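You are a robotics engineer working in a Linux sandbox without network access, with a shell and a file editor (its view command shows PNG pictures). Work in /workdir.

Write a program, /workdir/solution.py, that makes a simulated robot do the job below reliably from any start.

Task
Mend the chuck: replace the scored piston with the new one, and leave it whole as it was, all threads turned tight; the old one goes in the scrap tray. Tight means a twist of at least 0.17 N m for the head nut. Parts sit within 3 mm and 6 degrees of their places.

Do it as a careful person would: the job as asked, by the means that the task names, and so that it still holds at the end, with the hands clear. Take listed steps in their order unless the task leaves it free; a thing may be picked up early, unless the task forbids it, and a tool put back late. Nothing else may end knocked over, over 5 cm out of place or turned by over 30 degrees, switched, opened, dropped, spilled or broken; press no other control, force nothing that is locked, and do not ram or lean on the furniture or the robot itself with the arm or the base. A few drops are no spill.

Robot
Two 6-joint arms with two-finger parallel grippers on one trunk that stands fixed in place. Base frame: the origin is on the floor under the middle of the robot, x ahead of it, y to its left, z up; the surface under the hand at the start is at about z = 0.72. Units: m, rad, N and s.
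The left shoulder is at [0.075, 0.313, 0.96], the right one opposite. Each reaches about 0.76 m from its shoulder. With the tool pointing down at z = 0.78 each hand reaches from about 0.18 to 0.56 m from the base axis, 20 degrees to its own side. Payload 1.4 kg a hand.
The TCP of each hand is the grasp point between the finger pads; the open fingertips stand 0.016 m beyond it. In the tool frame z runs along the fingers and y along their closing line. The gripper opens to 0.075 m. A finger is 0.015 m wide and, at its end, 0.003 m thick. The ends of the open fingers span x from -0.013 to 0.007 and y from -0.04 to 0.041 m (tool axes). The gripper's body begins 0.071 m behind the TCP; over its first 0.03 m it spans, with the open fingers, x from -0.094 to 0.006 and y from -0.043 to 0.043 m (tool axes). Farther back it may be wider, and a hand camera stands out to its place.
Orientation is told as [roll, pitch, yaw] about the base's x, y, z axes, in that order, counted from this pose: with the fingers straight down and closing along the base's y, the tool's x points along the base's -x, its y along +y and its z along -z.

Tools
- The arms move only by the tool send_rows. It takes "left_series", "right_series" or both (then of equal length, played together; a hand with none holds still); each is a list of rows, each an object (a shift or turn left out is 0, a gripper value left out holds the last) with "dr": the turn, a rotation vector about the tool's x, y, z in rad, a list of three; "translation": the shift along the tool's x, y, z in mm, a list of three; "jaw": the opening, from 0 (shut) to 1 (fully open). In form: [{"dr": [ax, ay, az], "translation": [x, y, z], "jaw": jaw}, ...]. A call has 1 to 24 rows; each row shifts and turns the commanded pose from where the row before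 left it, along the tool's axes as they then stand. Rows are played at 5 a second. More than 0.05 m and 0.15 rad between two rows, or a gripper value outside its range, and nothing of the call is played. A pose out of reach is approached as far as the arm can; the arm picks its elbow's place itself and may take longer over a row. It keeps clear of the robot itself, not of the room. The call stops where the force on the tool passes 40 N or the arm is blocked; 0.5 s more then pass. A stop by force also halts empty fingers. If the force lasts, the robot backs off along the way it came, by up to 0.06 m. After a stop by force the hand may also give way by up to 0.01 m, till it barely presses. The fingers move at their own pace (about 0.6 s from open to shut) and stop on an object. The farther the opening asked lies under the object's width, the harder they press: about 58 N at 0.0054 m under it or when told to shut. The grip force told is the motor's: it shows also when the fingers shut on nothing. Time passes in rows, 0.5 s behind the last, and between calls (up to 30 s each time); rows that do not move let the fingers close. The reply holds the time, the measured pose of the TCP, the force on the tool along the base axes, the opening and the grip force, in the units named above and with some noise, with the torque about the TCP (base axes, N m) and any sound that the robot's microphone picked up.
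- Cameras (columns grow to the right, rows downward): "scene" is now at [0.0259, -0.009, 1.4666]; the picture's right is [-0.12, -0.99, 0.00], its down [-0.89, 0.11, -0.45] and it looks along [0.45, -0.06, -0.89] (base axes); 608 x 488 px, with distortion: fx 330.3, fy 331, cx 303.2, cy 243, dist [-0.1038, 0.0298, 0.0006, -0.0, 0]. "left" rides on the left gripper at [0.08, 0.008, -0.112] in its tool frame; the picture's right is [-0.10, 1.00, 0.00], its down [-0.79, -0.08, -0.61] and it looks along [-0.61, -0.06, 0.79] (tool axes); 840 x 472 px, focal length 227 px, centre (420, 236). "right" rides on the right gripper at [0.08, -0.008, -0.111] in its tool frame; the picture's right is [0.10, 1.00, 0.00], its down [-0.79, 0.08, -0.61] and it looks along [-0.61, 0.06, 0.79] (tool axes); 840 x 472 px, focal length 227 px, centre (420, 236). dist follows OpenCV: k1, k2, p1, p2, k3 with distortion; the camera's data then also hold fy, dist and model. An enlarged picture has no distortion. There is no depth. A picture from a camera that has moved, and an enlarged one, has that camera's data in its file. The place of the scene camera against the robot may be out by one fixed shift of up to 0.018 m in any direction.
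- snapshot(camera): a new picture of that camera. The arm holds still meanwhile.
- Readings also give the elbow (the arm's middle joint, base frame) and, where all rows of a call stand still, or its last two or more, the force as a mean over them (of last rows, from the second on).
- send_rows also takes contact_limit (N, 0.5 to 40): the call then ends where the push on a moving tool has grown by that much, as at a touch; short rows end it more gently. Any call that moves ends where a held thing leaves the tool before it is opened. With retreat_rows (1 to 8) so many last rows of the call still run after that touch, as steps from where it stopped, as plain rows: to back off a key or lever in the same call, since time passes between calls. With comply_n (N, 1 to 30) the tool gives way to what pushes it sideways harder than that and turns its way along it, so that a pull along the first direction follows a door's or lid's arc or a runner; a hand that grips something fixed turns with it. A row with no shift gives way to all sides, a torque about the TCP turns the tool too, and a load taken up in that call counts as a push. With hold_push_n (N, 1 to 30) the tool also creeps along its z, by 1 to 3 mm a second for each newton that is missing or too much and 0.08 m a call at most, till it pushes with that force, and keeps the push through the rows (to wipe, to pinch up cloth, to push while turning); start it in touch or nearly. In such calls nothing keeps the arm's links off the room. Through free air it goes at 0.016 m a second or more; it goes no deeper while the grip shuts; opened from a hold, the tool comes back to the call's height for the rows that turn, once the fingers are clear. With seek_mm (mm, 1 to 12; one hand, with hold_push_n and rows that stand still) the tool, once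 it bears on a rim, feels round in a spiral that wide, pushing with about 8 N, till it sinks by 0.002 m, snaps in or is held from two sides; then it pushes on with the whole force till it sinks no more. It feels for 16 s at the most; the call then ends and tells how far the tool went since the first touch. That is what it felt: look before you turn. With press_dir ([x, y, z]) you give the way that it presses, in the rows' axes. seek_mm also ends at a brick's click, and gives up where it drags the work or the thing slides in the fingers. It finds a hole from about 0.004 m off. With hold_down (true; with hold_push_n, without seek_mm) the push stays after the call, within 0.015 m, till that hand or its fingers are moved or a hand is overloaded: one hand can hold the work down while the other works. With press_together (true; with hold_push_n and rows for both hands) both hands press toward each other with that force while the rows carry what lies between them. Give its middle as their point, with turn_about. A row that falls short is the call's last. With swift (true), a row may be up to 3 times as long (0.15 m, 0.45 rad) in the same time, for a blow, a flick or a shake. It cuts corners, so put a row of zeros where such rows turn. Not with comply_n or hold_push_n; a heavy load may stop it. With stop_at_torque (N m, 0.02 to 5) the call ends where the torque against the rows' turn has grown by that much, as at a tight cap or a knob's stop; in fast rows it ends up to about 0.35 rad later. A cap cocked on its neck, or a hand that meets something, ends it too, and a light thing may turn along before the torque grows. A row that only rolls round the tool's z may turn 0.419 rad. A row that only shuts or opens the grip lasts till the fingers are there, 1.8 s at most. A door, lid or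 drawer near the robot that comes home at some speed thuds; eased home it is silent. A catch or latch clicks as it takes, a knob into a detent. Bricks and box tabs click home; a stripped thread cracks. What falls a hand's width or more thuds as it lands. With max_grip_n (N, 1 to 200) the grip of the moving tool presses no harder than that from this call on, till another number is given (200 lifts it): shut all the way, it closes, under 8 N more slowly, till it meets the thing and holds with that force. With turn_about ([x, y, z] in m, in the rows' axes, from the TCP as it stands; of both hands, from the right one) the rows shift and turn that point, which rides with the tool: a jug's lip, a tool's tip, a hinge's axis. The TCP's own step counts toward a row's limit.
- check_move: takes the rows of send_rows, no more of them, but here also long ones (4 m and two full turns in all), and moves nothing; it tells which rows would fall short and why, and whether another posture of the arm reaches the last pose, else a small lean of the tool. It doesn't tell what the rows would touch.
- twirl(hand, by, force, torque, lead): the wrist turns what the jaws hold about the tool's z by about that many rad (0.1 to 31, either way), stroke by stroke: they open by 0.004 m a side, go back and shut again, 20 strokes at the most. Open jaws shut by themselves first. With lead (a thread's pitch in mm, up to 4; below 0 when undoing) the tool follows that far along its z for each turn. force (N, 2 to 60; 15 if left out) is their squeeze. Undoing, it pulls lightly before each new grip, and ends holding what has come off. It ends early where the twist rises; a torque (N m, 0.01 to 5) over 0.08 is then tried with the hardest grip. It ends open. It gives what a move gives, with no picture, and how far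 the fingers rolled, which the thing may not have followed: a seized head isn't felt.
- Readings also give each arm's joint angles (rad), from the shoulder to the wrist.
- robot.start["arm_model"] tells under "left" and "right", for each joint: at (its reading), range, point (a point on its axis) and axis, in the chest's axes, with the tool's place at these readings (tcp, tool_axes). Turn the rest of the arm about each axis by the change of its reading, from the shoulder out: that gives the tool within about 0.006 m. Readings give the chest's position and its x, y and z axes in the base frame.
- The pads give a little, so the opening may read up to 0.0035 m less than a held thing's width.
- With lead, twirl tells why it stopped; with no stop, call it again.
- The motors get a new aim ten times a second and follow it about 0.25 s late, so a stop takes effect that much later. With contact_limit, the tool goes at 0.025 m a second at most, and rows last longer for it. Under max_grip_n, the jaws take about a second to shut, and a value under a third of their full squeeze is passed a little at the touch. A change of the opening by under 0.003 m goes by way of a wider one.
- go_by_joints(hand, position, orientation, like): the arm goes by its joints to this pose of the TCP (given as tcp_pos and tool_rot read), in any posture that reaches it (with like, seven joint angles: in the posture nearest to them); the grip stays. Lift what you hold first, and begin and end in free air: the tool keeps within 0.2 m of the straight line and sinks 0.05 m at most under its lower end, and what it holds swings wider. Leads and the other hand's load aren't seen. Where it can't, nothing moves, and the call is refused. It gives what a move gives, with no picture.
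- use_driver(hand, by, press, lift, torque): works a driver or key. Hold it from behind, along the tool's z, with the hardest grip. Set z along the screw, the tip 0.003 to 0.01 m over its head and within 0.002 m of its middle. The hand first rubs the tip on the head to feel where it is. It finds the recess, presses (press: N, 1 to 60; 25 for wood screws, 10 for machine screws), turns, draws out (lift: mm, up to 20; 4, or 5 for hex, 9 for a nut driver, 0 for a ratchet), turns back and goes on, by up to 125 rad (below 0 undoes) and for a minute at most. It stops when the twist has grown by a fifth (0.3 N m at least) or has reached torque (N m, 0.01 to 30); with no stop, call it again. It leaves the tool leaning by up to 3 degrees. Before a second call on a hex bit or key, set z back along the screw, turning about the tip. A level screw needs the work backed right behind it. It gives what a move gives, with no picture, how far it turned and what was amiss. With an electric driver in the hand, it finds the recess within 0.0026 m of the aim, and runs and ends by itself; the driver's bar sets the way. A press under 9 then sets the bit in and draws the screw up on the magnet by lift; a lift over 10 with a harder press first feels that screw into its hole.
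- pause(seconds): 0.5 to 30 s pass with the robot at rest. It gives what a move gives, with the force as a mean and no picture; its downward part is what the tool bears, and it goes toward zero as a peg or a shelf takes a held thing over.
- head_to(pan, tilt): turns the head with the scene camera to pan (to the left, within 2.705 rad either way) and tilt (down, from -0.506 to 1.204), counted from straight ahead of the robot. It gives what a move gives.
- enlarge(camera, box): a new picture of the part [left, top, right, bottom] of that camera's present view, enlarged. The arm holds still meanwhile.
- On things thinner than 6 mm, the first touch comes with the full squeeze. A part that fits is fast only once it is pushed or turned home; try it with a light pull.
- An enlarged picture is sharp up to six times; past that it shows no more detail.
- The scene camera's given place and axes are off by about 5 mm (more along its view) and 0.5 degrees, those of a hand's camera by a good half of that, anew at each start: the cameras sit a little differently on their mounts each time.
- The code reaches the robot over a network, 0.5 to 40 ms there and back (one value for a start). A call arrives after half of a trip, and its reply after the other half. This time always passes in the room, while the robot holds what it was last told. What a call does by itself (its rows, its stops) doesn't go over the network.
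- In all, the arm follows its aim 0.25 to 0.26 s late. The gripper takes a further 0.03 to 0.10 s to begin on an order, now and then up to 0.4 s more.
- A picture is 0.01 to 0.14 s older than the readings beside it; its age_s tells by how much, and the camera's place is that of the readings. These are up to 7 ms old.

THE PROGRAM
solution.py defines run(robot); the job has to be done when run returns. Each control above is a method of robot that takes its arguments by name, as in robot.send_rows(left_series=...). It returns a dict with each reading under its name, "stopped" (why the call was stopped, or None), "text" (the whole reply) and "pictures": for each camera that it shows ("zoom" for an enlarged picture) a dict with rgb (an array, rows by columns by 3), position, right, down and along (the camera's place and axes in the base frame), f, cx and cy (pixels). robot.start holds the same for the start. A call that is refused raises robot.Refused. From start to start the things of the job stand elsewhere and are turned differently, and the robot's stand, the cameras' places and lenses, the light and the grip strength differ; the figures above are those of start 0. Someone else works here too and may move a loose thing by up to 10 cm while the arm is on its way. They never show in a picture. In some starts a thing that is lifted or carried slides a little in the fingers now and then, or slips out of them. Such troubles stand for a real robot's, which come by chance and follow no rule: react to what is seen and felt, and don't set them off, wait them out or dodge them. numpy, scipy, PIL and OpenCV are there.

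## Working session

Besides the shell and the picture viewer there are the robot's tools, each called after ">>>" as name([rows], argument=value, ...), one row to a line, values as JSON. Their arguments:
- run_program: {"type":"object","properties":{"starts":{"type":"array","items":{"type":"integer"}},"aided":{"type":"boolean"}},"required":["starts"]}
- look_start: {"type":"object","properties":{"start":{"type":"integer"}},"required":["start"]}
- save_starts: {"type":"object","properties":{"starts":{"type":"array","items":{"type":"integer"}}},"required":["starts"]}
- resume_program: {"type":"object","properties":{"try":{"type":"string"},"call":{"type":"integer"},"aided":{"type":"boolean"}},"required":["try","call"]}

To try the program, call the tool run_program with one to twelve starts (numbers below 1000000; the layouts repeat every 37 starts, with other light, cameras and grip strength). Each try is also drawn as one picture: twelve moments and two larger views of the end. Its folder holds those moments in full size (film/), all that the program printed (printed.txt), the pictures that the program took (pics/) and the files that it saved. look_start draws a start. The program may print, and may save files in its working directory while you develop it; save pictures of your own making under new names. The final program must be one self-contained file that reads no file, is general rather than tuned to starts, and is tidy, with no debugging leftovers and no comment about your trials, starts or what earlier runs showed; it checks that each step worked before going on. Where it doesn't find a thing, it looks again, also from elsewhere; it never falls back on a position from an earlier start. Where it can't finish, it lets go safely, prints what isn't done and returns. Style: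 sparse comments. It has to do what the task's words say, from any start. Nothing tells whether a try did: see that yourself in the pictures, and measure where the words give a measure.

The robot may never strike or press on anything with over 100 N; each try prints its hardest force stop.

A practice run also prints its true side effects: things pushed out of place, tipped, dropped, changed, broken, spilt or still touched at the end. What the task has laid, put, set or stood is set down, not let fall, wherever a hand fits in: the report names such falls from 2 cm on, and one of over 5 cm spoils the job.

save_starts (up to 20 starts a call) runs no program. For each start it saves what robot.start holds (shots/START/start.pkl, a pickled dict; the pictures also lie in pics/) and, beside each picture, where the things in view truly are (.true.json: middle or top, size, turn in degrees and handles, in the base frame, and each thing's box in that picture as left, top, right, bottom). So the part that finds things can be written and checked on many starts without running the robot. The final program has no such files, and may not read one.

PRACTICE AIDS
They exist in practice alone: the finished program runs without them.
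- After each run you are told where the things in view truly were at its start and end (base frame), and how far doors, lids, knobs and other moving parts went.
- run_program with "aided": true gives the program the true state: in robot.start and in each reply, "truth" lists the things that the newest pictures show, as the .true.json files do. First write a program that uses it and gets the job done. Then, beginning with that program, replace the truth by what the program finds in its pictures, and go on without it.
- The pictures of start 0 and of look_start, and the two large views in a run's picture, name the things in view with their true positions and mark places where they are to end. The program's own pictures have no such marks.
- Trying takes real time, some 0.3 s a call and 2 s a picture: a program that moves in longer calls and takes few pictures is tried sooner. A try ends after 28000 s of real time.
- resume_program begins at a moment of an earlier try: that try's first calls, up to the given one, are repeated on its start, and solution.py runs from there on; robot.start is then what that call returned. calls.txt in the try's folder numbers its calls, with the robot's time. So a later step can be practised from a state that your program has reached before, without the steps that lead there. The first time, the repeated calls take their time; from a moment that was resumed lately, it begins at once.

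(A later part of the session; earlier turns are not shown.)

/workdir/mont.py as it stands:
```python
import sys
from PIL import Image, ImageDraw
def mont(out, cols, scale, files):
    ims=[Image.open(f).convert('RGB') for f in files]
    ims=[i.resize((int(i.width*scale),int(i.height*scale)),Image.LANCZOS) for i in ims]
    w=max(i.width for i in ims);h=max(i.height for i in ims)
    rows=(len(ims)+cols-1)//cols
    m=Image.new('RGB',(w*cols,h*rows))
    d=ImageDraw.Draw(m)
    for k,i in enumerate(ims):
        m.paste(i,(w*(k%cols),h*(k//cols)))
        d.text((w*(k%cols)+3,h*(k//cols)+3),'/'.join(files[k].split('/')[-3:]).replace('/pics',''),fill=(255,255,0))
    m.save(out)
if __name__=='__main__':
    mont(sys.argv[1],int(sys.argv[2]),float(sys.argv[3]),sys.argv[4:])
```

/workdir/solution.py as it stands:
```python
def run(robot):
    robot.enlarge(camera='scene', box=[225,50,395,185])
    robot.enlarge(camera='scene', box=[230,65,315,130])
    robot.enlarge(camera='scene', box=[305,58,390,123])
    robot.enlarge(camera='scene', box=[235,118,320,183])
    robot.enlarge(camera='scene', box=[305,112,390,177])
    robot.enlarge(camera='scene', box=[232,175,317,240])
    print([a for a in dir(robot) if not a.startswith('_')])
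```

View /workdir/pics/a.png

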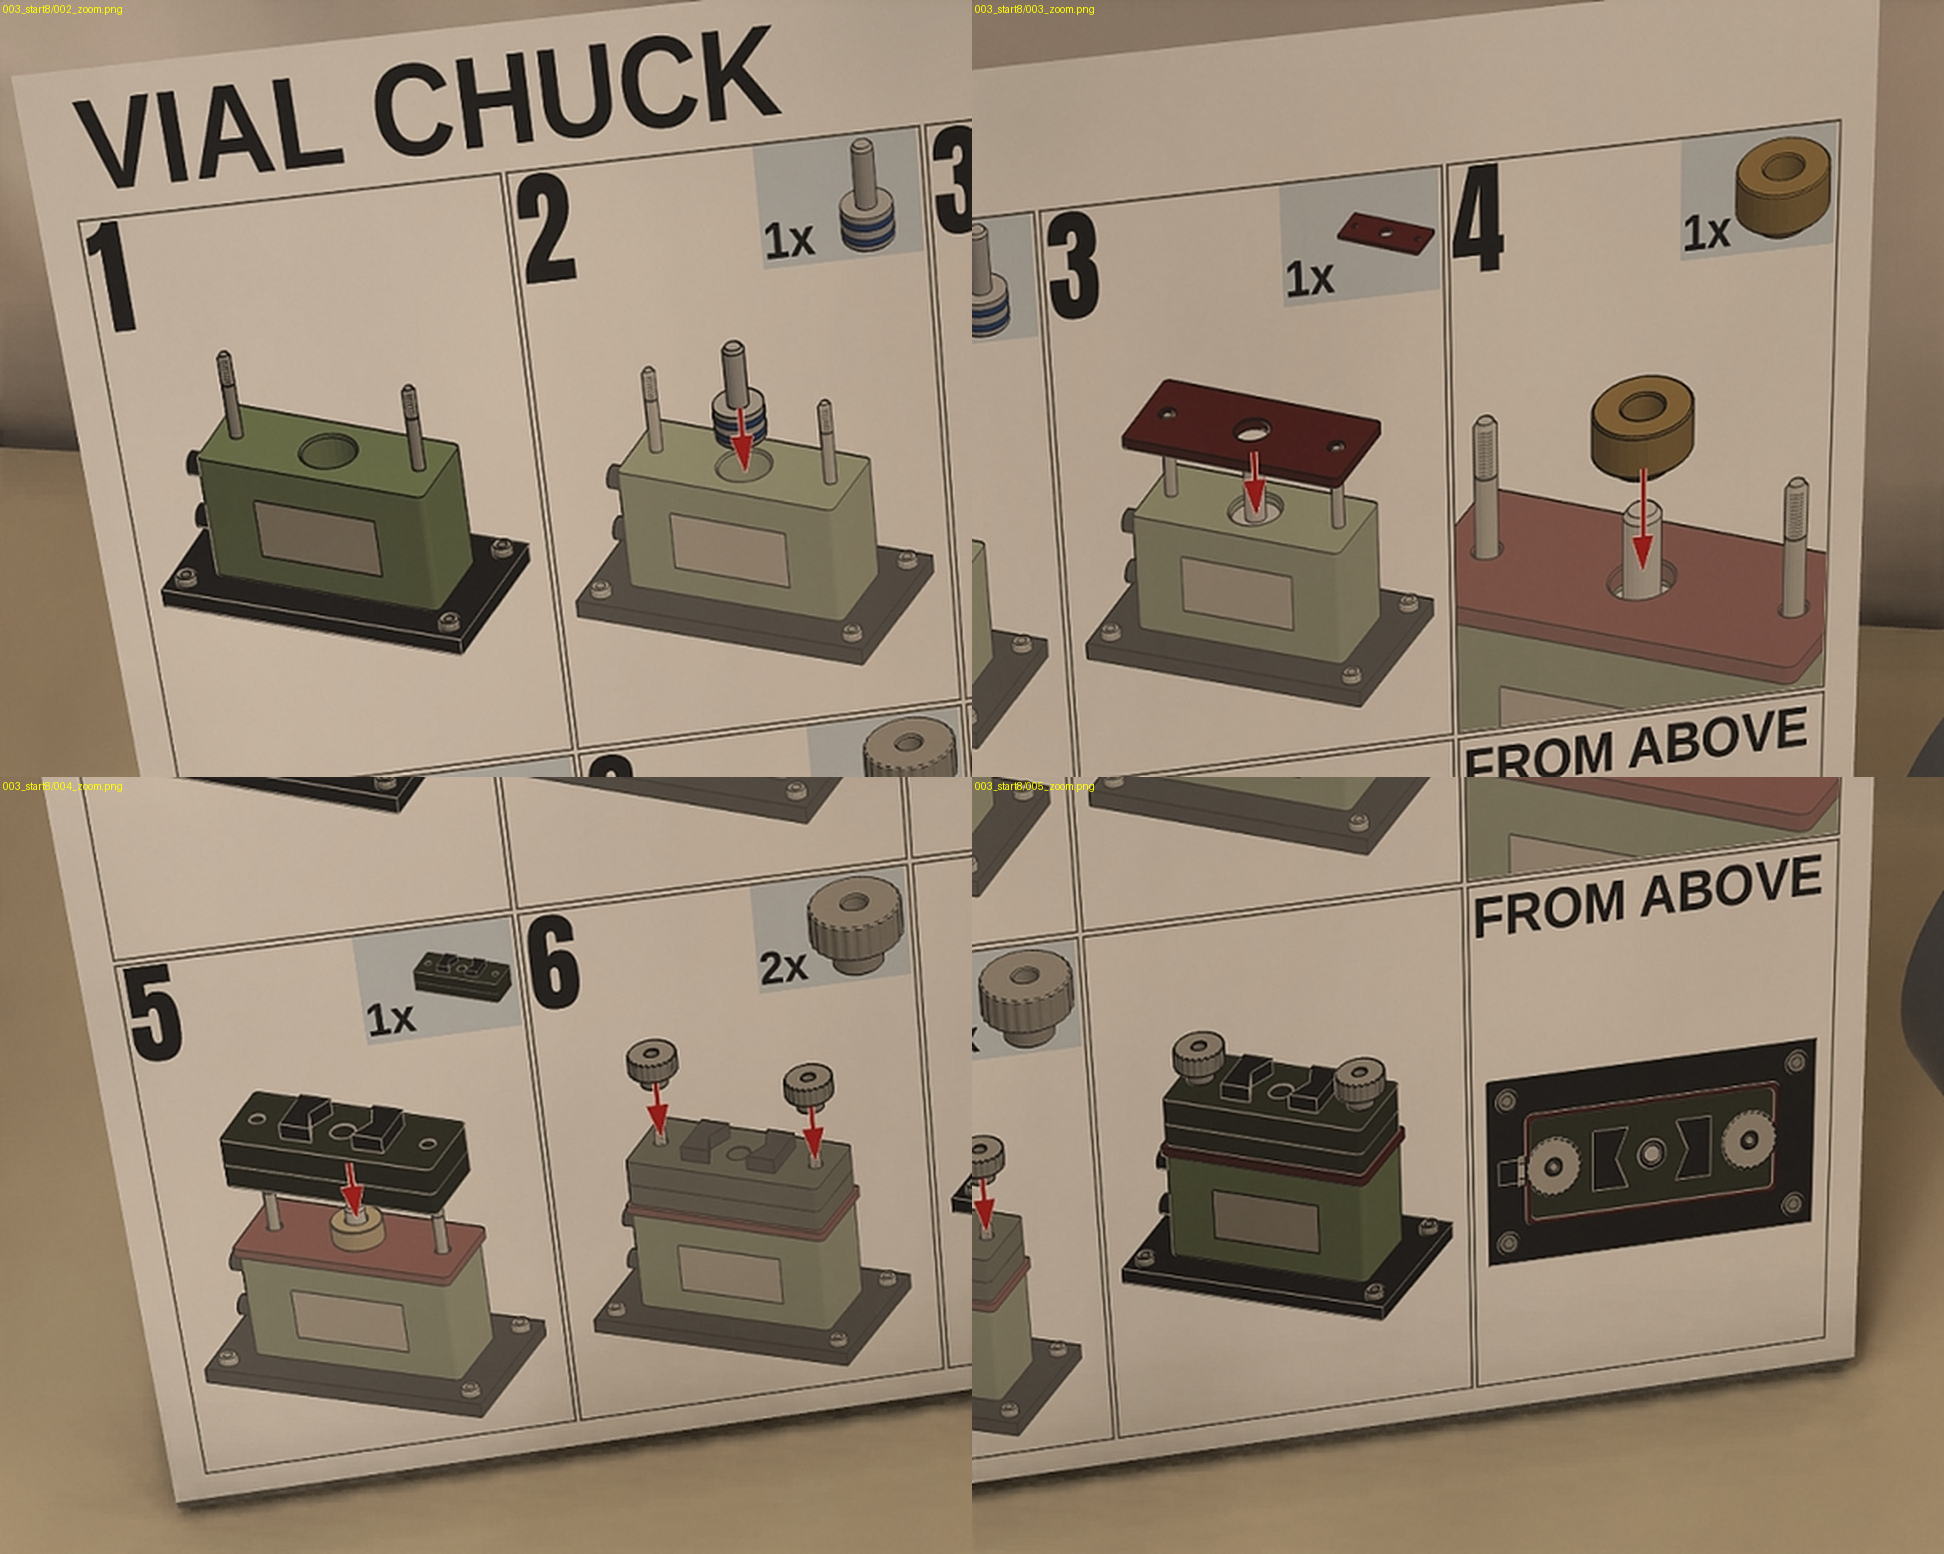

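View /workdir/pics/b.png

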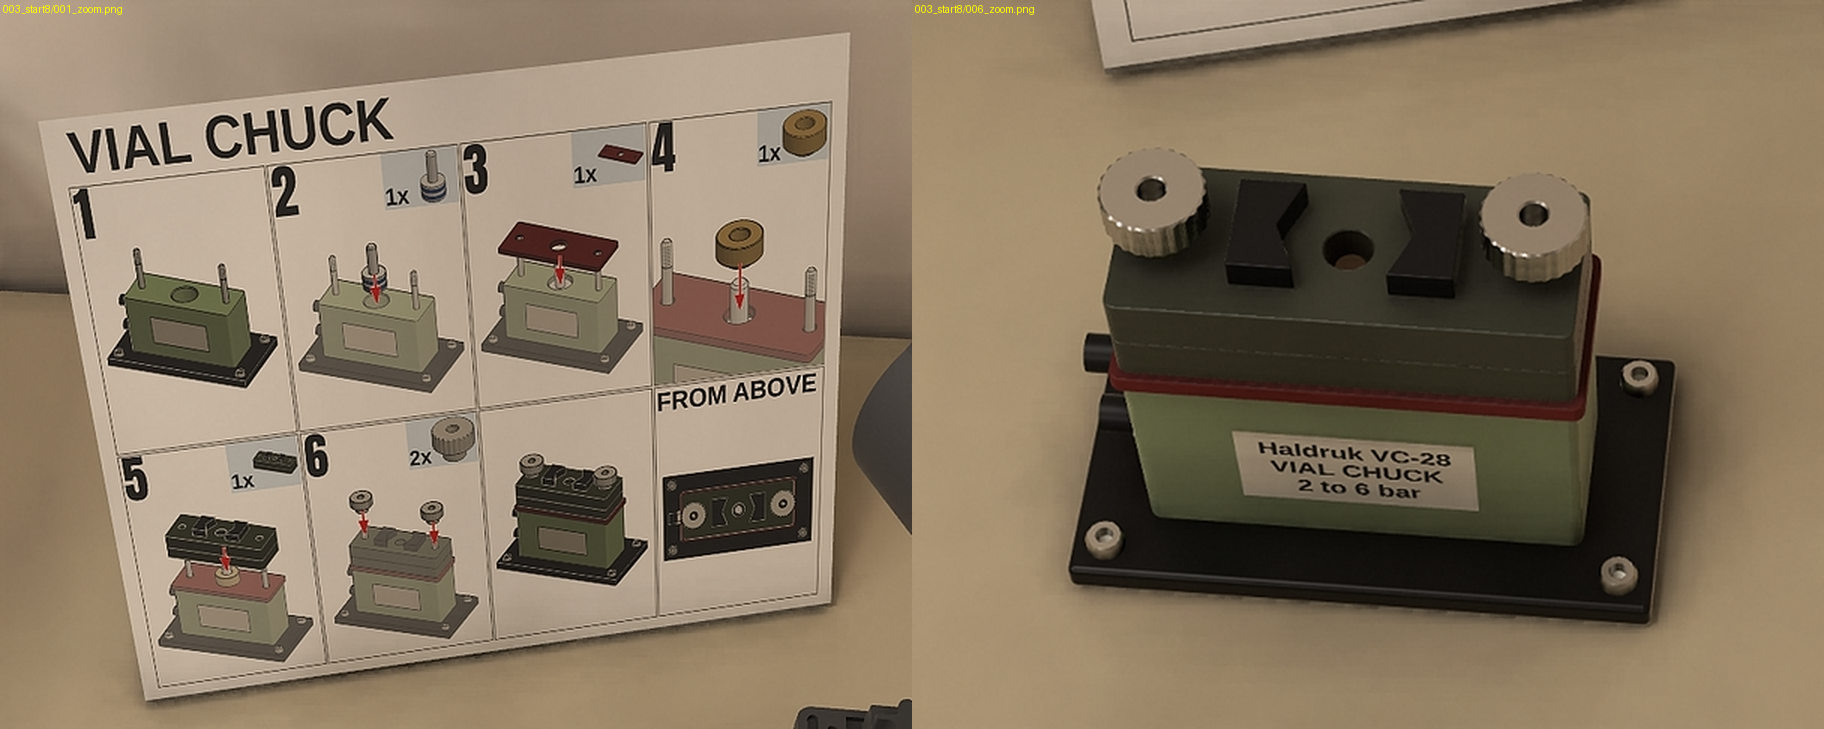

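View /workdir/runs/003_start8/film.png

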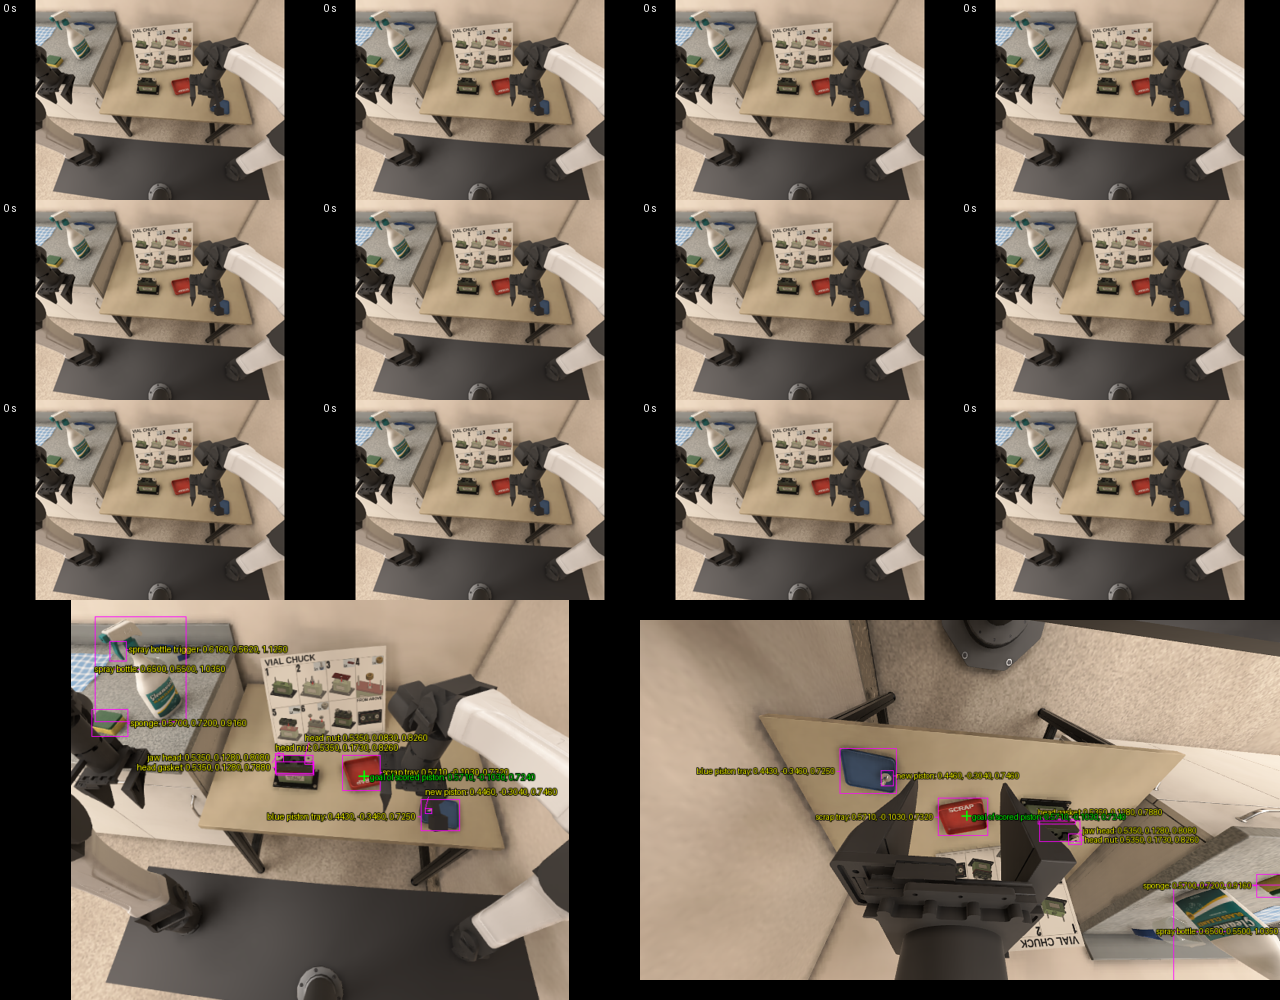

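```bash
cd /workdir; mkdir -p exp; cat > exp/base.py <<'E'
import numpy as np, pickle, time, os
from scipy.spatial.transform import Rotation as Rot
R0=np.diag([-1.,1.,-1.])
def rpy(r): return Rot.from_euler('xyz',r).as_matrix()@R0
LOG=[]
class B:
    def __init__(s,robot):
        s.r=robot; s.last=robot.start; s.cmd={h:s.pose(h) for h in('left','right')}; s.n=0
    def call(s,name,**k):
        t=time.time()
        r=getattr(s.r,name)(**k); s.n+=1
        if 'left_tcp_pos' in r: s.last=r
        LOG.append((s.n,name,k,{a:b for a,b in r.items() if a!='pictures'},{c:{a:b for a,b in p.items() if a!='rgb'} for c,p in r.get('pictures',{}).items()},time.time()-t))
        return r
    def pose(s,h): return np.array(s.last[h+'_tcp_pos']),rpy(s.last[h+'_tool_rot'])
    def move(s,h,p,R=None,step=0.03,jaw=None,tail=0,**k):
        p0,Ra=s.cmd[h]; R=Ra if R is None else R; p=np.array(p,float)
        rv=Rot.from_matrix(Ra.T@R).as_rotvec()
        n=int(max(1,np.ceil(np.linalg.norm(p-p0)/step),np.ceil(np.linalg.norm(rv)/0.13)))
        rows=[];Rc=Ra
        for i in range(n):
            row={'translation':(Rc.T@(p-p0)/n*1000).tolist(),'dr':(rv/n).tolist()}
            if jaw is not None: row['jaw']=jaw
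            rows.append(row); Rc=Rc@Rot.from_rotvec(rv/n).as_matrix()
        rows+=[{'translation':[0,0,0]}]*tail
        for i in range(0,len(rows),24): r=s.call('send_rows',**{h+'_series':rows[i:i+24]},**k)
        s.cmd[h]=(p,R); return r
    def show(s,h,tag=''):
        p,R=s.pose(h);c,C=s.cmd[h];r=s.last
        print(s.n,tag,'t',r['t'],'p',np.round(p*1000,1),'err',np.round((p-c)*1000,1),np.round(np.degrees(Rot.from_matrix(R@C.T).as_rotvec()),2),'F',r[h+'_force'],'M',r[h+'_moment'],'w',r[h+'_grip_width'],r[h+'_finger_force'],r['stopped'])
    def save(s): pickle.dump(LOG,open('log.pkl','wb'))
def run(robot):
    b=B(robot)
    try: exp(b,robot)
    finally: b.save()
E
cat > exp/e1.py <<'E'
def exp(b,robot):
    h='left'
    print(os.getcwd(), os.listdir('.'), os.cpu_count())
    print(robot.start['truth'])
    r=b.move(h,[0.40,0.178,0.96],rpy([0,0,0])); print(r['text'],r.keys(),r['pictures'].keys()); b.show(h)
    for i in range(3): b.move(h,b.cmd[h][0]); b.show(h,'still')
    for ax in range(3):
        for d in [1]*5+[-1]*8+[1]*3:
            b.move(h,b.cmd[h][0]+np.eye(3)[ax]*d*0.001); b.show(h,f'ax{ax} {d}')
    b.call('snapshot',camera='left')
    b.move(h,[0.435,0.178,0.89]); b.show(h)
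    b.call('snapshot',camera='left')
    r=b.call('enlarge',camera='left',box=[280,80,560,330]); print(r['text'],r.keys())
    b.move(h,[0.435,0.178,0.89],rpy([0,0,-1.57])); b.show(h)
    b.call('snapshot',camera='left')
    b.call('enlarge',camera='left',box=[280,80,560,330])
    b.call('snapshot',camera='scene')
    b.move(h,[0.435,0.178,0.89],rpy([0,0,0])); b.show(h)
    b.move(h,[0.435,0.178,0.89],rpy([0,0,1.57])); b.show(h)
    b.call('snapshot',camera='left')
    b.call('enlarge',camera='left',box=[280,80,560,330])
    b.call('snapshot',camera='scene')
    b.move(h,[0.435,0.178,0.89],jaw=0); b.show(h)
    b.call('enlarge',camera='left',box=[350,170,490,270])
    print([(l[1],round(l[-1],2)) for l in LOG])
E
cat exp/base.py exp/e1.py > solution.py
```

```text
(no output)
```

>>> run_program(starts=[0], aided=true)

```text
start 0: the program ran to its end; ended at 51 s after 67 calls; force stops 0; side effects: none; picture: runs/004_start0/film.png
truly, at the start (base frame, m): new piston middle [0.276, -0.257, 0.742], turned -57.0 degrees; head gasket middle [0.435, 0.178, 0.788], turned -90.0 degrees; jaw head middle [0.435, 0.178, 0.808], turned -90.0 degrees; head nut middle [0.435, 0.223, 0.826], turned -90.0 degrees; head nut middle [0.435, 0.133, 0.826], turned -90.0 degrees; scrap tray top [0.453, -0.068, 0.724], turned 18.0 degrees; scrap tray middle [0.453, -0.068, 0.732], turned 18.0 degrees; blue piston tray middle [0.365, -0.272, 0.725], turned -90.0 degrees; spray bottle middle [0.55, 0.6, 1.035], turned -20.0 degrees; sponge middle [0.47, 0.77, 0.916]; leaflet middle [0.661, -0.014, 0.853], turned -91.0 degrees
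truly, at the end (base frame, m): new piston middle [0.276, -0.257, 0.742], turned -57.0 degrees; head gasket middle [0.435, 0.178, 0.788], turned -90.0 degrees; jaw head middle [0.435, 0.178, 0.808], turned -90.0 degrees; head nut middle [0.435, 0.223, 0.826], turned -90.0 degrees; head nut middle [0.435, 0.133, 0.826], turned -90.0 degrees; scored piston middle [0.435, 0.178, 0.788], turned -90.0 degrees; scrap tray top [0.453, -0.068, 0.724], turned 18.0 degrees; scrap tray middle [0.453, -0.068, 0.732], turned 18.0 degrees; leaflet middle [0.661, -0.014, 0.853], turned -91.0 degrees; blue piston tray middle [0.365, -0.272, 0.725], turned -90.0 degrees
0.02] w 0.075 0.0 None
51 ax2 1 t 38.8 p [399.5 177.9 957.8] err [-0.5 -0.1 -1.2] [-0.11  0.11  0.11] F [-1.3, 0.6, -0.1] M [-0.01, 0.03, 0.0] w 0.075 0.2 None
52 ax2 1 t 39.5 p [400.1 178.  958.8] err [ 0.1  0.  -1.2] [-0.23 -0.    0.11] F [-4.5, 1.6, -2.4] M [-0.04, -0.09, 0.04] w 0.075 0.1 None
54  t 40.6 p [434.5 176.8 892.8] err [-0.5 -1.2  2.8] [-0.17 -0.17  0.11] F [-6.3, 1.0, 1.2] M [0.04, 0.1, 0.05] w 0.075 0.1 None
1.89 times; it has an f, cx and cy of its own dict_keys(['stopped', 'text', '1.89 times; it has an f, cx and cy of its own', 'truth', 'pictures'])
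57  t 43.7 p [435.  179.4 888.4] err [ 0.   1.4 -1.6] [-0.    0.29  0.69] F [10.2, -5.8, -0.3] M [0.03, -0.05, 0.11] w 0.075 0.0 None
61  t 46.9 p [433.7 177.6 887.6] err [-1.3 -0.4 -2.4] [ 0.29  0.4  -0.4 ] F [-0.2, 1.7, -1.8] M [-0.02, -0.02, -0.08] w 0.075 0.1 None
62  t 50.0 p [434.4 177.5 888.1] err [-0.6 -0.5 -1.9] [ 0.23  0.29 -0.06] F [5.3, -1.5, 0.6] M [-0.01, 0.05, -0.09] w 0.075 0.0 None
66  t 51.2 p [434.5 178.7 887.9] err [-0.5  0.7 -2.1] [ 0.12  0.4  -0.06] F [1.5, -0.9, 0.1] M [0.03, -0.01, 0.0] w 0.0 42.6 None
[('send_rows', 1.53), ('send_rows', 0.35), ('send_rows', 0.34), ('send_rows', 0.37), ('send_rows', 0.62), ('send_rows', 0.36), ('send_rows', 0.33), ('send_rows', 0.37), ('send_rows', 0.34), ('send_rows', 0.41), ('send_rows', 0.38), ('send_rows', 0.64), ('send_rows', 0.41), ('send_rows', 0.37), ('send_rows', 0.37), ('send_rows', 0.36), ('send_rows', 0.37), ('send_rows', 0.36), ('send_rows', 0.64), ('send_rows', 0.35), ('send_rows', 0.33), ('send_rows', 0.33), ('send_rows', 0.34), ('send_rows', 0.41), ('send_rows', 0.41), ('send_rows', 0.59), ('send_rows', 0.37), ('send_rows', 0.35), ('send_rows', 0.35), ('send_rows', 0.36), ('send_rows', 0.34), ('send_rows', 0.35), ('send_rows', 0.62), ('send_rows', 0.35), ('send_rows', 0.33), ('send_rows', 0.35), ('send_rows', 0.34), ('send_rows', 0.33), ('send_rows', 0.34), ('send_rows', 0.58), ('send_rows', 0.35), ('send_rows', 0.34), ('send_rows', 0.34), ('send_rows', 0.34), ('send_rows', 0.34), ('send_rows', 0.35), ('send_rows', 0.6), ('send_rows', 0.41), ('send_rows', 0.34), ('send_rows', 0.33), ('send_rows', 0.33), ('send_rows', 0.34), ('snapshot', 0.67), ('send_rows', 0.62), ('snapshot', 0.74), ('enlarge', 0.59), ('send_rows', 1.4), ('snapshot', 0.96), ('enlarge', 0.57), ('snapshot', 0.58), ('send_rows', 1.51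), ('send_rows', 1.53), ('snapshot', 1.07), ('enlarge', 0.54), ('snapshot', 0.58), ('send_rows', 0.52), ('enlarge', 0.57)]
```

```bash
cd /workdir; cut -c1-170 runs/004_start0/printed.txt | head -80; ls runs/004_start0 runs/004_start0/pics; python3 mont.py pics/a.png 2 1 $(ls runs/004_start0/pics/0[56]*.png)
```

```text
/workdir/runs/004_start0 ['.link', 'solution.py', 'printed.txt', 'pics'] 2
[{'name': 'new piston', 'centre': [0.276, -0.257, 0.742], 'size': [0.024, 0.024, 0.044], 'yaw': -57.0, 'tilt': 0, 'foot_top_z': [0.72, 0.764]}, {'name': 'head gasket', 'c
t: 3.0
left_tcp_pos: [0.4009, 0.1776, 0.9607]
left_tool_rot: [-0.002, -0.005, -0.004]
left_force: [-7.5, 3.5, -3.1]
left_moment: [-0.07, -0.03, -0.06]
left_grip_width: 0.075
left_finger_force: 0.0
left_joint angles: [0.309, 0.518, 0.0, 1.244, 1.372, 1.571, 0.304]
left_elbow: [0.204, 0.2539, 1.189]
right_tcp_pos: [0.316, -0.1106, 0.9897]
right_tool_rot: [-0.007, -0.004, 0.004]
right_force: [-0.5, 0.0, 0.1]
right_moment: [0.01, 0.0, -0.02]
right_grip_width: 0.075
right_finger_force: 0.0
right_joint angles: [0.567, 0.321, 0.0, 1.414, 1.408, 1.578, 0.564]
right_elbow: [0.147, -0.245, 1.211]
left joints allow a turn about the tool's z of: [2.443, -1.745]
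chest position: [0.0, 0.0002, 0.96]
chest axes: [[1.0, 0.0, 0.0], [0.0, 1.0, 0.0], [0.0, 0.0, 1.0]]
head pan, tilt: [-0.124, 1.105] dict_keys(['stopped', 'text', 't', 'left_tcp_pos', 'left_tool_rot', 'left_force', 'left_moment', 'left_grip_width', 'left_finger_force', '
1  t 3.0 p [400.9 177.6 960.7] err [ 0.9 -0.4  0.7] [-0.12 -0.29 -0.23] F [-7.5, 3.5, -3.1] M [-0.07, -0.03, -0.06] w 0.075 0.0 None
2 still t 3.7 p [401.3 178.2 960.8] err [1.3 0.2 0.8] [-0.34 -0.17  0.23] F [-7.6, 2.7, -2.2] M [0.01, 0.02, -0.02] w 0.075 0.1 None
3 still t 4.4 p [401.  177.8 960.6] err [ 1.  -0.2  0.6] [-0.23 -0.17  0.11] F [-3.4, 0.7, 0.0] M [0.01, -0.02, -0.05] w 0.075 0.0 None
4 still t 5.1 p [401.1 177.8 960.6] err [ 1.1 -0.2  0.6] [-0.23 -0.17  0.11] F [-3.3, 1.6, -2.2] M [0.02, 0.0, -0.02] w 0.075 0.1 None
5 ax0 1 t 5.8 p [402.5 177.5 960.7] err [ 1.5 -0.5  0.7] [-0.23 -0.17  0.11] F [-3.9, 1.5, -1.9] M [-0.01, -0.05, 0.02] w 0.075 0.1 None
6 ax0 1 t 6.5 p [402.9 178.4 960.9] err [0.9 0.4 0.9] [-0.23 -0.06  0.23] F [-12.5, 2.4, -4.1] M [-0.06, -0.12, 0.02] w 0.075 0.0 None
7 ax0 1 t 7.2 p [403.3 177.4 961.6] err [ 0.3 -0.6  1.6] [-0.34 -0.29  0.23] F [-2.0, 0.7, 0.0] M [0.03, -0.05, 0.01] w 0.075 0.0 None
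8 ax0 1 t 8.0 p [404.7 177.4 961.4] err [ 0.7 -0.6  1.4] [-0.23 -0.17  0.23] F [-5.3, 1.0, -2.4] M [-0.03, -0.09, -0.01] w 0.075 0.0 None
9 ax0 1 t 8.7 p [404.9 177.5 961.5] err [-0.1 -0.5  1.5] [-0.34 -0.29  0.23] F [-2.3, 0.7, -0.7] M [-0.01, -0.03, -0.02] w 0.075 0.1 None
10 ax0 -1 t 9.4 p [404.9 177.5 961.5] err [ 0.9 -0.5  1.5] [-0.34 -0.29  0.23] F [-3.1, 1.3, -1.2] M [-0.01, -0.05, -0.01] w 0.075 0.1 None
11 ax0 -1 t 10.1 p [404.3 177.3 961.1] err [ 1.3 -0.7  1.1] [-0.23 -0.17  0.23] F [1.8, -0.4, 0.6] M [0.02, -0.02, -0.03] w 0.075 0.1 None
12 ax0 -1 t 10.8 p [403.  177.8 959.7] err [ 1.  -0.2 -0.3] [-0.11  0.11  0.23] F [2.0, -0.3, 0.5] M [0.04, 0.04, -0.02] w 0.075 0.1 None
13 ax0 -1 t 11.5 p [401.7 177.7 959. ] err [ 0.7 -0.3 -1. ] [-0.    0.4   0.11] F [3.4, -1.5, 0.2] M [0.02, 0.0, -0.02] w 0.075 0.0 None
14 ax0 -1 t 12.3 p [399.4 178.8 958.6] err [-0.6  0.8 -1.4] [-0.    0.4   0.11] F [7.0, -2.1, 1.4] M [-0.02, 0.06, 0.0] w 0.075 0.0 None
15 ax0 -1 t 13.0 p [399.  177.7 958.8] err [ 0.  -0.3 -1.2] [0.  0.4 0. ] F [9.8, -1.8, 3.0] M [0.04, 0.15, -0.01] w 0.075 0.0 None
16 ax0 -1 t 13.7 p [398.3 179.1 958.5] err [ 0.3  1.1 -1.5] [-0.    0.4   0.11] F [10.5, -3.7, 2.5] M [0.02, 0.14, -0.01] w 0.075 0.0 None
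17 ax0 -1 t 14.4 p [396.8 179.  958.2] err [-0.2  1.  -1.8] [-0.    0.52  0.11] F [8.1, -1.8, 2.1] M [0.04, 0.02, 0.0] w 0.075 0.0 None
18 ax0 1 t 15.1 p [396.8 179.  957.9] err [-1.2  1.  -2.1] [-0.    0.57  0.11] F [1.4, 0.0, 0.3] M [0.0, 0.05, -0.03] w 0.075 0.1 None
19 ax0 1 t 15.8 p [397.  179.1 958. ] err [-2.   1.1 -2. ] [-0.    0.57  0.11] F [-0.6, 0.9, -1.5] M [-0.02, 0.0, -0.01] w 0.075 0.0 None
20 ax0 1 t 16.6 p [399.  178.6 959.6] err [-1.   0.6 -0.4] [-0.11  0.17  0.06] F [-1.7, 0.5, -0.4] M [0.0, 0.05, 0.01] w 0.075 0.1 None
21 ax1 1 t 17.3 p [399.  178.6 959.6] err [-1.  -0.4 -0.4] [-0.11  0.06  0.06] F [-1.6, 0.7, -0.7] M [-0.02, 0.0, 0.07] w 0.075 0.1 None
22 ax1 1 t 18.0 p [399.4 179.7 959.7] err [-0.6 -0.3 -0.3] [-0.11  0.06  0.17] F [-3.7, -0.4, -1.8] M [0.01, 0.02, 0.09] w 0.075 0.1 None
23 ax1 1 t 18.7 p [399.5 180.1 959.8] err [-0.5 -0.9 -0.2] [-0.11  0.06  0.06] F [0.1, -0.4, -0.1] M [-0.06, 0.05, 0.02] w 0.075 0.2 None
24 ax1 1 t 19.4 p [399.1 180.4 959.4] err [-0.9 -1.6 -0.6] [-0.11  0.17  0.06] F [2.8, -1.8, 0.4] M [0.02, 0.03, 0.04] w 0.075 0.0 None
25 ax1 1 t 20.1 p [399.6 181.8 959.2] err [-0.4 -1.2 -0.8] [-0.11  0.17  0.17] F [0.1, -0.3, -0.6] M [0.01, 0.01, 0.02] w 0.075 0.1 None
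26 ax1 -1 t 20.9 p [399.3 180.9 959.3] err [-0.7 -1.1 -0.7] [-0.11  0.17  0.06] F [4.6, -0.4, 0.5] M [-0.02, 0.04, -0.02] w 0.075 0.2 None
27 ax1 -1 t 21.6 p [399.3 181.1 959.3] err [-0.7  0.1 -0.7] [-0.11  0.29  0.06] F [-1.3, 0.6, -0.5] M [-0.02, 0.0, 0.04] w 0.075 0.0 None
28 ax1 -1 t 22.3 p [399.1 180.4 959.3] err [-0.9  0.4 -0.7] [-0.11  0.17  0.  ] F [-2.0, 0.5, -1.1] M [0.02, 0.01, -0.01] w 0.075 0.1 None
29 ax1 -1 t 23.0 p [399.1 180.  959.2] err [-0.9  1.  -0.8] [-0.11  0.17  0.  ] F [-1.2, 0.8, -1.1] M [0.0, 0.04, 0.0] w 0.075 0.0 None
30 ax1 -1 t 23.7 p [399.1 178.9 959.5] err [-0.9  0.9 -0.5] [-0.11  0.17  0.  ] F [-2.0, 1.9, -0.9] M [0.01, 0.0, -0.03] w 0.075 0.1 None
31 ax1 -1 t 24.4 p [399.  178.2 959.6] err [-1.   1.2 -0.4] [-0.11  0.06  0.  ] F [-2.1, 1.0, -0.9] M [0.01, -0.02, -0.06] w 0.075 0.1 None
32 ax1 -1 t 25.1 p [398.7 177.5 959.7] err [-1.3  1.5 -0.3] [-0.11  0.06  0.  ] F [-2.8, 2.2, -1.0] M [0.02, -0.01, -0.07] w 0.075 0.0 None
33 ax1 -1 t 25.9 p [400.2 176.4 960.3] err [0.2 1.4 0.3] [-0.17 -0.11 -0.  ] F [-3.1, 1.7, -1.7] M [-0.02, -0.03, -0.03] w 0.075 0.1 None
34 ax1 1 t 26.6 p [400.4 176.8 960.4] err [0.4 0.8 0.4] [-0.17 -0.23 -0.  ] F [0.8, -0.7, 0.2] M [0.0, 0.03, -0.02] w 0.075 0.0 None
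35 ax1 1 t 27.3 p [400.3 176.8 960.3] err [ 0.3 -0.2  0.3] [-0.17 -0.11 -0.  ] F [-1.2, 0.3, -0.2] M [0.03, 0.02, 0.0] w 0.075 0.0 None
36 ax1 1 t 28.0 p [400.5 177.8 960.3] err [ 0.5 -0.2  0.3] [-0.17 -0.11  0.11] F [1.5, -0.7, 1.5] M [-0.01, 0.0, 0.03] w 0.075 0.1 None
37 ax2 1 t 28.7 p [400.2 177.7 960.4] err [ 0.2 -0.3 -0.6] [-0.17 -0.    0.11] F [0.6, 0.3, -0.4] M [-0.02, -0.02, -0.03] w 0.075 0.0 None
38 ax2 1 t 29.4 p [400.2 177.5 961.8] err [ 0.2 -0.5 -0.2] [-0.17 -0.11  0.11] F [-1.1, 0.8, -1.2] M [-0.05, -0.05, 0.0] w 0.075 0.1 None
39 ax2 1 t 30.2 p [400.3 177.5 961.8] err [ 0.3 -0.5 -1.2] [-0.17 -0.11  0.11] F [-2.1, 0.2, -1.0] M [-0.01, -0.08, 0.0] w 0.075 0.1 None
40 ax2 1 t 30.9 p [400.9 177.6 963.6] err [ 0.9 -0.4 -0.4] [-0.17 -0.23  0.11] F [-1.7, 1.5, -0.6] M [-0.04, -0.04, 0.06] w 0.075 0.1 None
41 ax2 1 t 31.6 p [400.  178.6 964.1] err [ 0.   0.6 -0.9] [-0.17 -0.    0.17] F [-3.3, 0.9, -2.9] M [-0.05, -0.08, 0.07] w 0.075 0.1 None
42 ax2 -1 t 32.3 p [400.2 177.1 963.7] err [ 0.2 -0.9 -0.3] [-0.17 -0.17  0.11] F [2.4, -0.6, 2.7] M [0.04, 0.06, 0.02] w 0.075 0.1 None
43 ax2 -1 t 33.0 p [400.1 177.5 963.7] err [ 0.1 -0.5  0.7] [-0.17 -0.11  0.11] F [-1.5, 1.0, 1.2] M [-0.01, -0.01, 0.0] w 0.075 0.0 None
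44 ax2 -1 t 33.7 p [400.4 177.9 963.7] err [ 0.4 -0.1  1.7] [-0.17 -0.11  0.11] F [0.1, 0.5, -0.2] M [0.01, 0.05, 0.03] w 0.075 0.0 None
45 ax2 -1 t 34.5 p [399.7 177.9 962.5] err [-0.3 -0.1  1.5] [-0.11 -0.    0.11] F [0.3, -0.3, 0.6] M [0.01, 0.05, 0.01] w 0.075 0.0 None
46 ax2 -1 t 35.2 p [399.3 177.8 961.2] err [-0.7 -0.2  1.2] [-0.11  0.11  0.11] F [1.4, -0.7, 1.1] M [-0.03, 0.04, -0.01] w 0.075 0.0 None
47 ax2 -1 t 35.9 p [400.2 178.5 960.7] err [0.2 0.5 1.7] [-0.23 -0.    0.17] F [7.4, -2.8, 3.1] M [0.0, 0.07, 0.04] w 0.075 0.1 None
48 ax2 -1 t 36.6 p [399.3 178.1 958.6] err [-0.7  0.1  0.6] [-0.11  0.11  0.11] F [0.9, -1.0, 1.4] M [-0.01, 0.07, 0.06] w 0.075 0.0 None
49 ax2 -1 t 37.3 p [399.5 177.7 957.9] err [-0.5 -0.3  0.9] [-0.11  0.11  0.11] F [1.4, -0.9, 1.6] M [0.0, 0.06, 0.0] w 0.075 0.1 None
50 ax2 1 t 38.0 p [399.4 178.1 957.8] err [-0.6  0.1 -0.2] [-0.11  0.11  0.17] F [-1.5, 0.8, -1.6] M [-0.03, 0.04, 0.02] w 0.075 0.0 None
51 ax2 1 t 38.8 p [399.5 177.9 957.8] err [-0.5 -0.1 -1.2] [-0.11  0.11  0.11] F [-1.3, 0.6, -0.1] M [-0.01, 0.03, 0.0] w 0.075 0.2 None
52 ax2 1 t 39.5 p [400.1 178.  958.8] err [ 0.1  0.  -1.2] [-0.23 -0.    0.11] F [-4.5, 1.6, -2.4] M [-0.04, -0.09, 0.04] w 0.075 0.1 None
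54  t 40.6 p [434.5 176.8 892.8] err [-0.5 -1.2  2.8] [-0.17 -0.17  0.11] F [-6.3, 1.0, 1.2] M [0.04, 0.1, 0.05] w 0.075 0.1 None
1.89 times; it has an f, cx and cy of its own dict_keys(['stopped', 'text', '1.89 times; it has an f, cx and cy of its own', 'truth', 'pictures'])
57  t 43.7 p [435.  179.4 888.4] err [ 0.   1.4 -1.6] [-0.    0.29  0.69] F [10.2, -5.8, -0.3] M [0.03, -0.05, 0.11] w 0.075 0.0 None
61  t 46.9 p [433.7 177.6 887.6] err [-1.3 -0.4 -2.4] [ 0.29  0.4  -0.4 ] F [-0.2, 1.7, -1.8] M [-0.02, -0.02, -0.08] w 0.075 0.1 None
62  t 50.0 p [434.4 177.5 888.1] err [-0.6 -0.5 -1.9] [ 0.23  0.29 -0.06] F [5.3, -1.5, 0.6] M [-0.01, 0.05, -0.09] w 0.075 0.0 None
runs/004_start0:
calls.txt
film
film.png
log.pkl
pics
printed.txt
solution.py

runs/004_start0/pics:
000_left.json
000_left.png
000_right.json
000_right.png
000_scene.json
000_scene.png
060_left.json
060_left.png
063_left.json
063_left.png
064_zoom.json
064_zoom.png
066_left.json
066_left.png
067_zoom.json
067_zoom.png
068_scene.json
068_scene.png
072_left.json
072_left.png
073_zoom.json
073_zoom.png
074_scene.json
074_scene.png
076_zoom.json
076_zoom.png
```

View /workdir/pics/a.png

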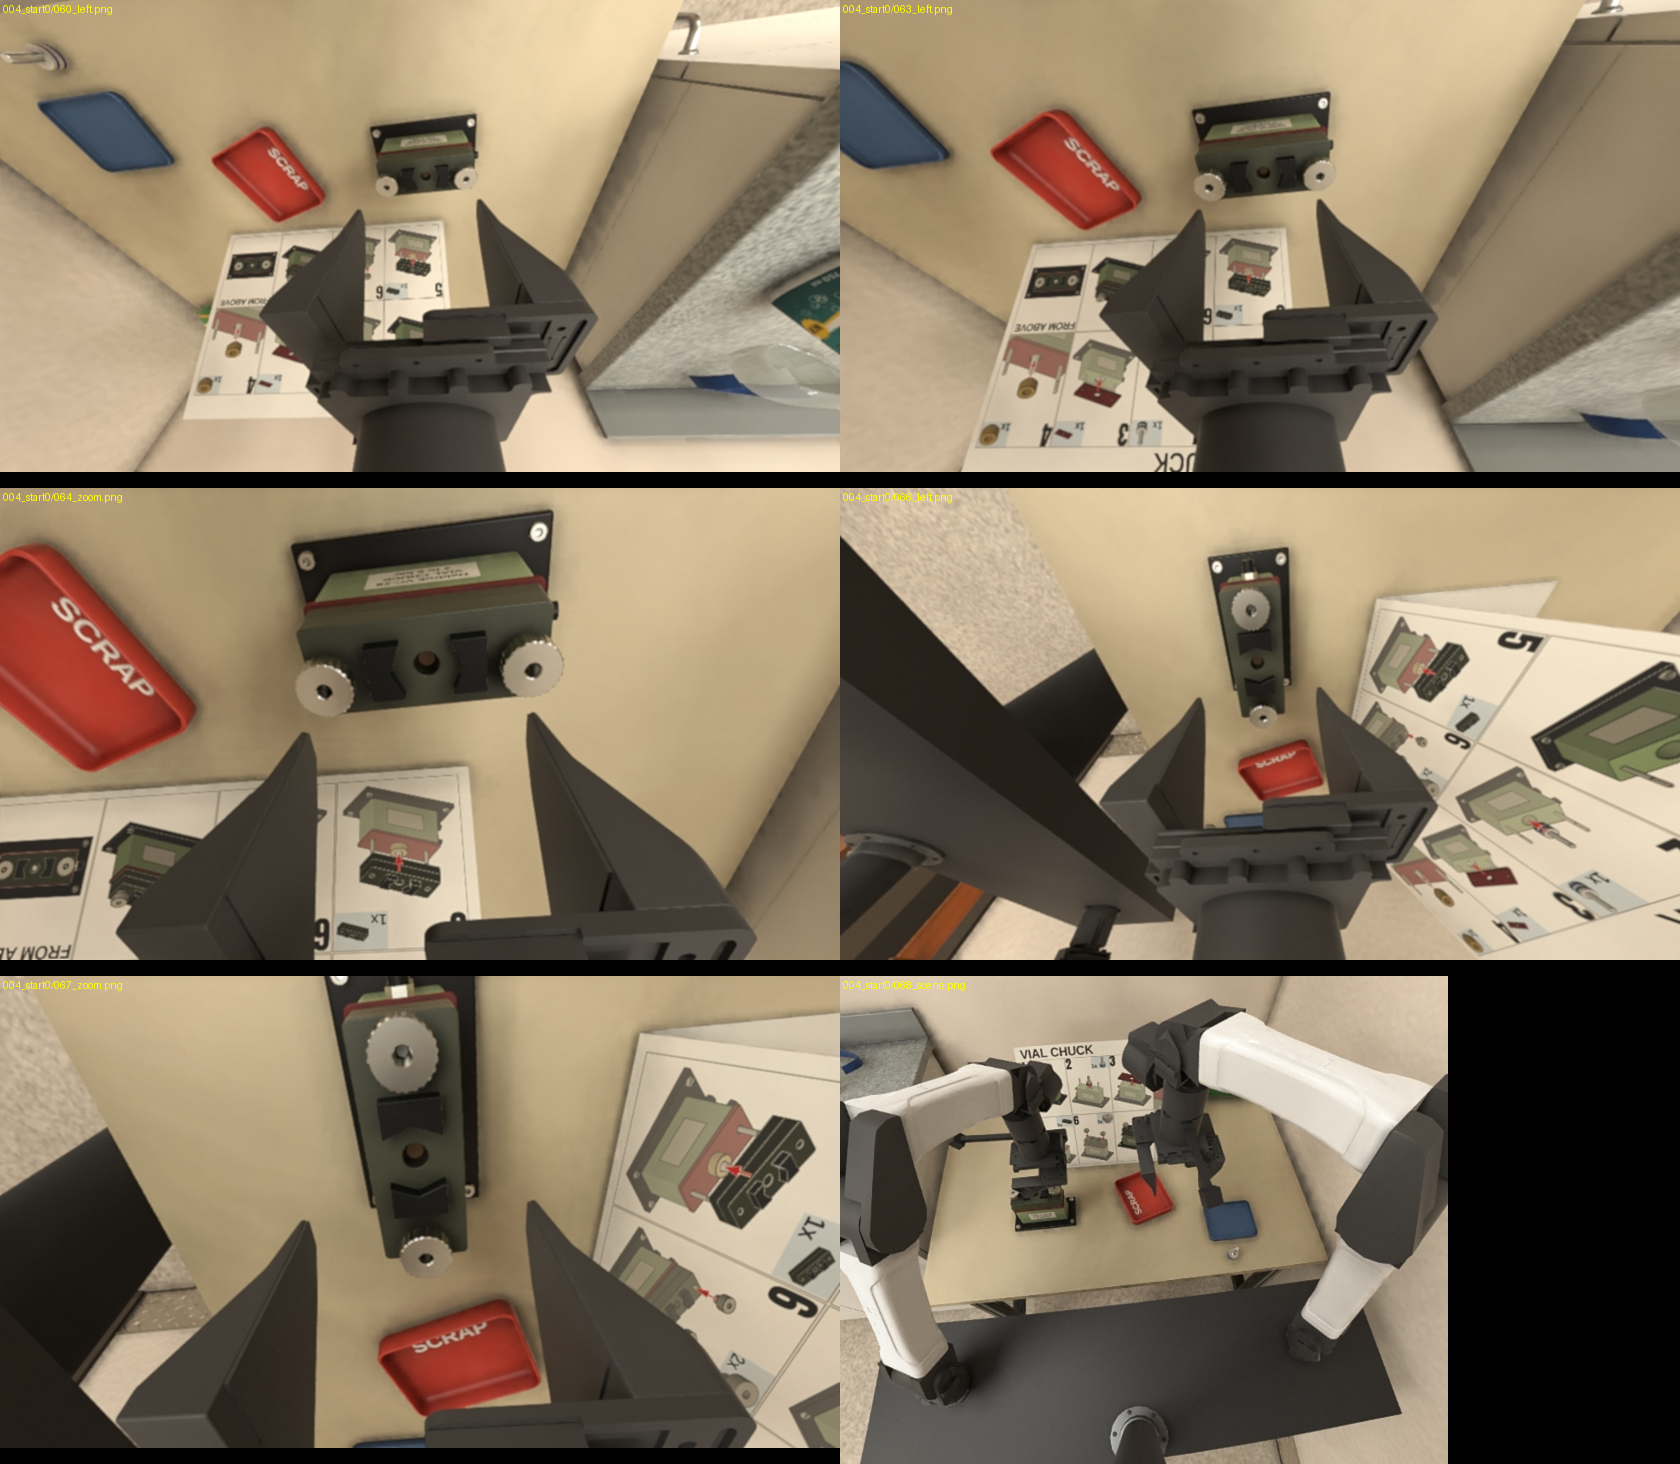

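```bash
cd /workdir; cat >> exp/base.py <<'E'
def zoom(b,cam,P,half):
    p=b.call('snapshot',camera=cam)['pictures'][cam]
    d=np.array(P)-p['position']; z=d@p['along']; u=p['cx']+p['f']*(d@p['right'])/z; v=p['cy']+p['f']*(d@p['down'])/z
    H,W=p['rgb'].shape[:2]; hh=p['f']*half/z; hw=hh*W/H
    u=np.clip(u,hw,W-hw);v=np.clip(v,hh,H-hh)
    return b.call('enlarge',camera=cam,box=[int(u-hw),int(v-hh),int(u+hw),int(v+hh)])
E
cat > exp/e2.py <<'E'
def exp(b,robot):
    zoom(b,'scene',[0.435,0.178,0.77],0.075)
    h='left'
    b.move(h,[0.33,0.2,0.99],rpy([0,0,0]))
    b.move(h,[0.31,0.06,0.86],rpy([0,0,0]))
    for j in (1,0.6,0.3,0.05):
        b.move(h,b.cmd[h][0],jaw=j,tail=3); b.show(h)
        b.call('enlarge',camera='left',box=[300,180,540,315])
    b.move(h,b.cmd[h][0],jaw=1,tail=3)
    b.move('right',[0.31,-0.16,0.99],rpy([0,0,1.57]))
    b.move('right',[0.31,-0.08,0.84],Rot.from_rotvec([0.7,0,0]).as_matrix()@rpy([0,0,1.57])); b.show('right')
    zoom(b,'right',[0.32,0.06,0.89],0.08)
    zoom(b,'right',[0.435,0.178,0.78],0.08)
    b.move(h,[0.31,0.06,0.86],rpy([0,0,-0.6]))
    zoom(b,'right',[0.32,0.06,0.87],0.05)
    b.move(h,[0.31,0.06,0.86],rpy([0,0,-1.57]))
    zoom(b,'right',[0.31,0.06,0.89],0.08)
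    b.move(h,[0.31,0.2,0.95],rpy([0,0,0]))
    b.move('right',[0.31,-0.16,0.95],rpy([0,0,0]))
    b.move('right',[0.276,-0.257,0.80],rpy([0,0,0]))
    zoom(b,'right',[0.276,-0.257,0.742],0.05)
    b.move('right',[0.31,-0.16,0.95],rpy([0,0,0]))
    b.move('right',[0.24,-0.45,1.0],rpy([0,0,0]))
    zoom(b,'scene',[0.276,-0.257,0.742],0.08)
E
cat exp/base.py exp/e2.py > solution.py; python3 - <<'E'
import pickle,numpy as np
# platform front edge from start 0
d=pickle.load(open('shots/0/start.pkl','rb'))['pictures']['scene']
import cv2
K=np.array([[d['f'],0,d['cx']],[0,d['fy'],d['cy']],[0,0,1]])
def bp(u,v,z):
    x,y=cv2.undistortPoints(np.array([[[u,v]]],float),K,d['dist'])[0,0]
    r=x*d['right']+y*d['down']+d['along']; return d['position']+r*(z-d['position'][2])/r[2]
for z in (0.89,0.9):
    print([bp(*p,z).round(3) for p in [(46,351),(460,305),(562,438),(298,457)]])
print([bp(*p,.72).round(3) for p in [(81,329),(485,287),(122,109),(425,100)]])
E
```

```text
[array([0.158, 0.435, 0.89 ]), array([ 0.152, -0.314,  0.89 ]), array([-0.084, -0.414,  0.89 ]), array([-0.046,  0.008,  0.89 ])]
[array([0.156, 0.427, 0.9  ]), array([ 0.15 , -0.309,  0.9  ]), array([-0.083, -0.407,  0.9  ]), array([-0.044,  0.008,  0.9  ])]
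[array([0.241, 0.488, 0.72 ]), array([ 0.224, -0.482,  0.72 ]), array([0.976, 0.487, 0.72 ]), array([ 0.883, -0.531,  0.72 ])]
```

```bash
cd /workdir; sed -i 's/\[0.31,-0.08,0.84\]/[0.31,-0.115,0.84]/' exp/e2.py; cat exp/base.py exp/e2.py > solution.py
```

```text
(no output)
```

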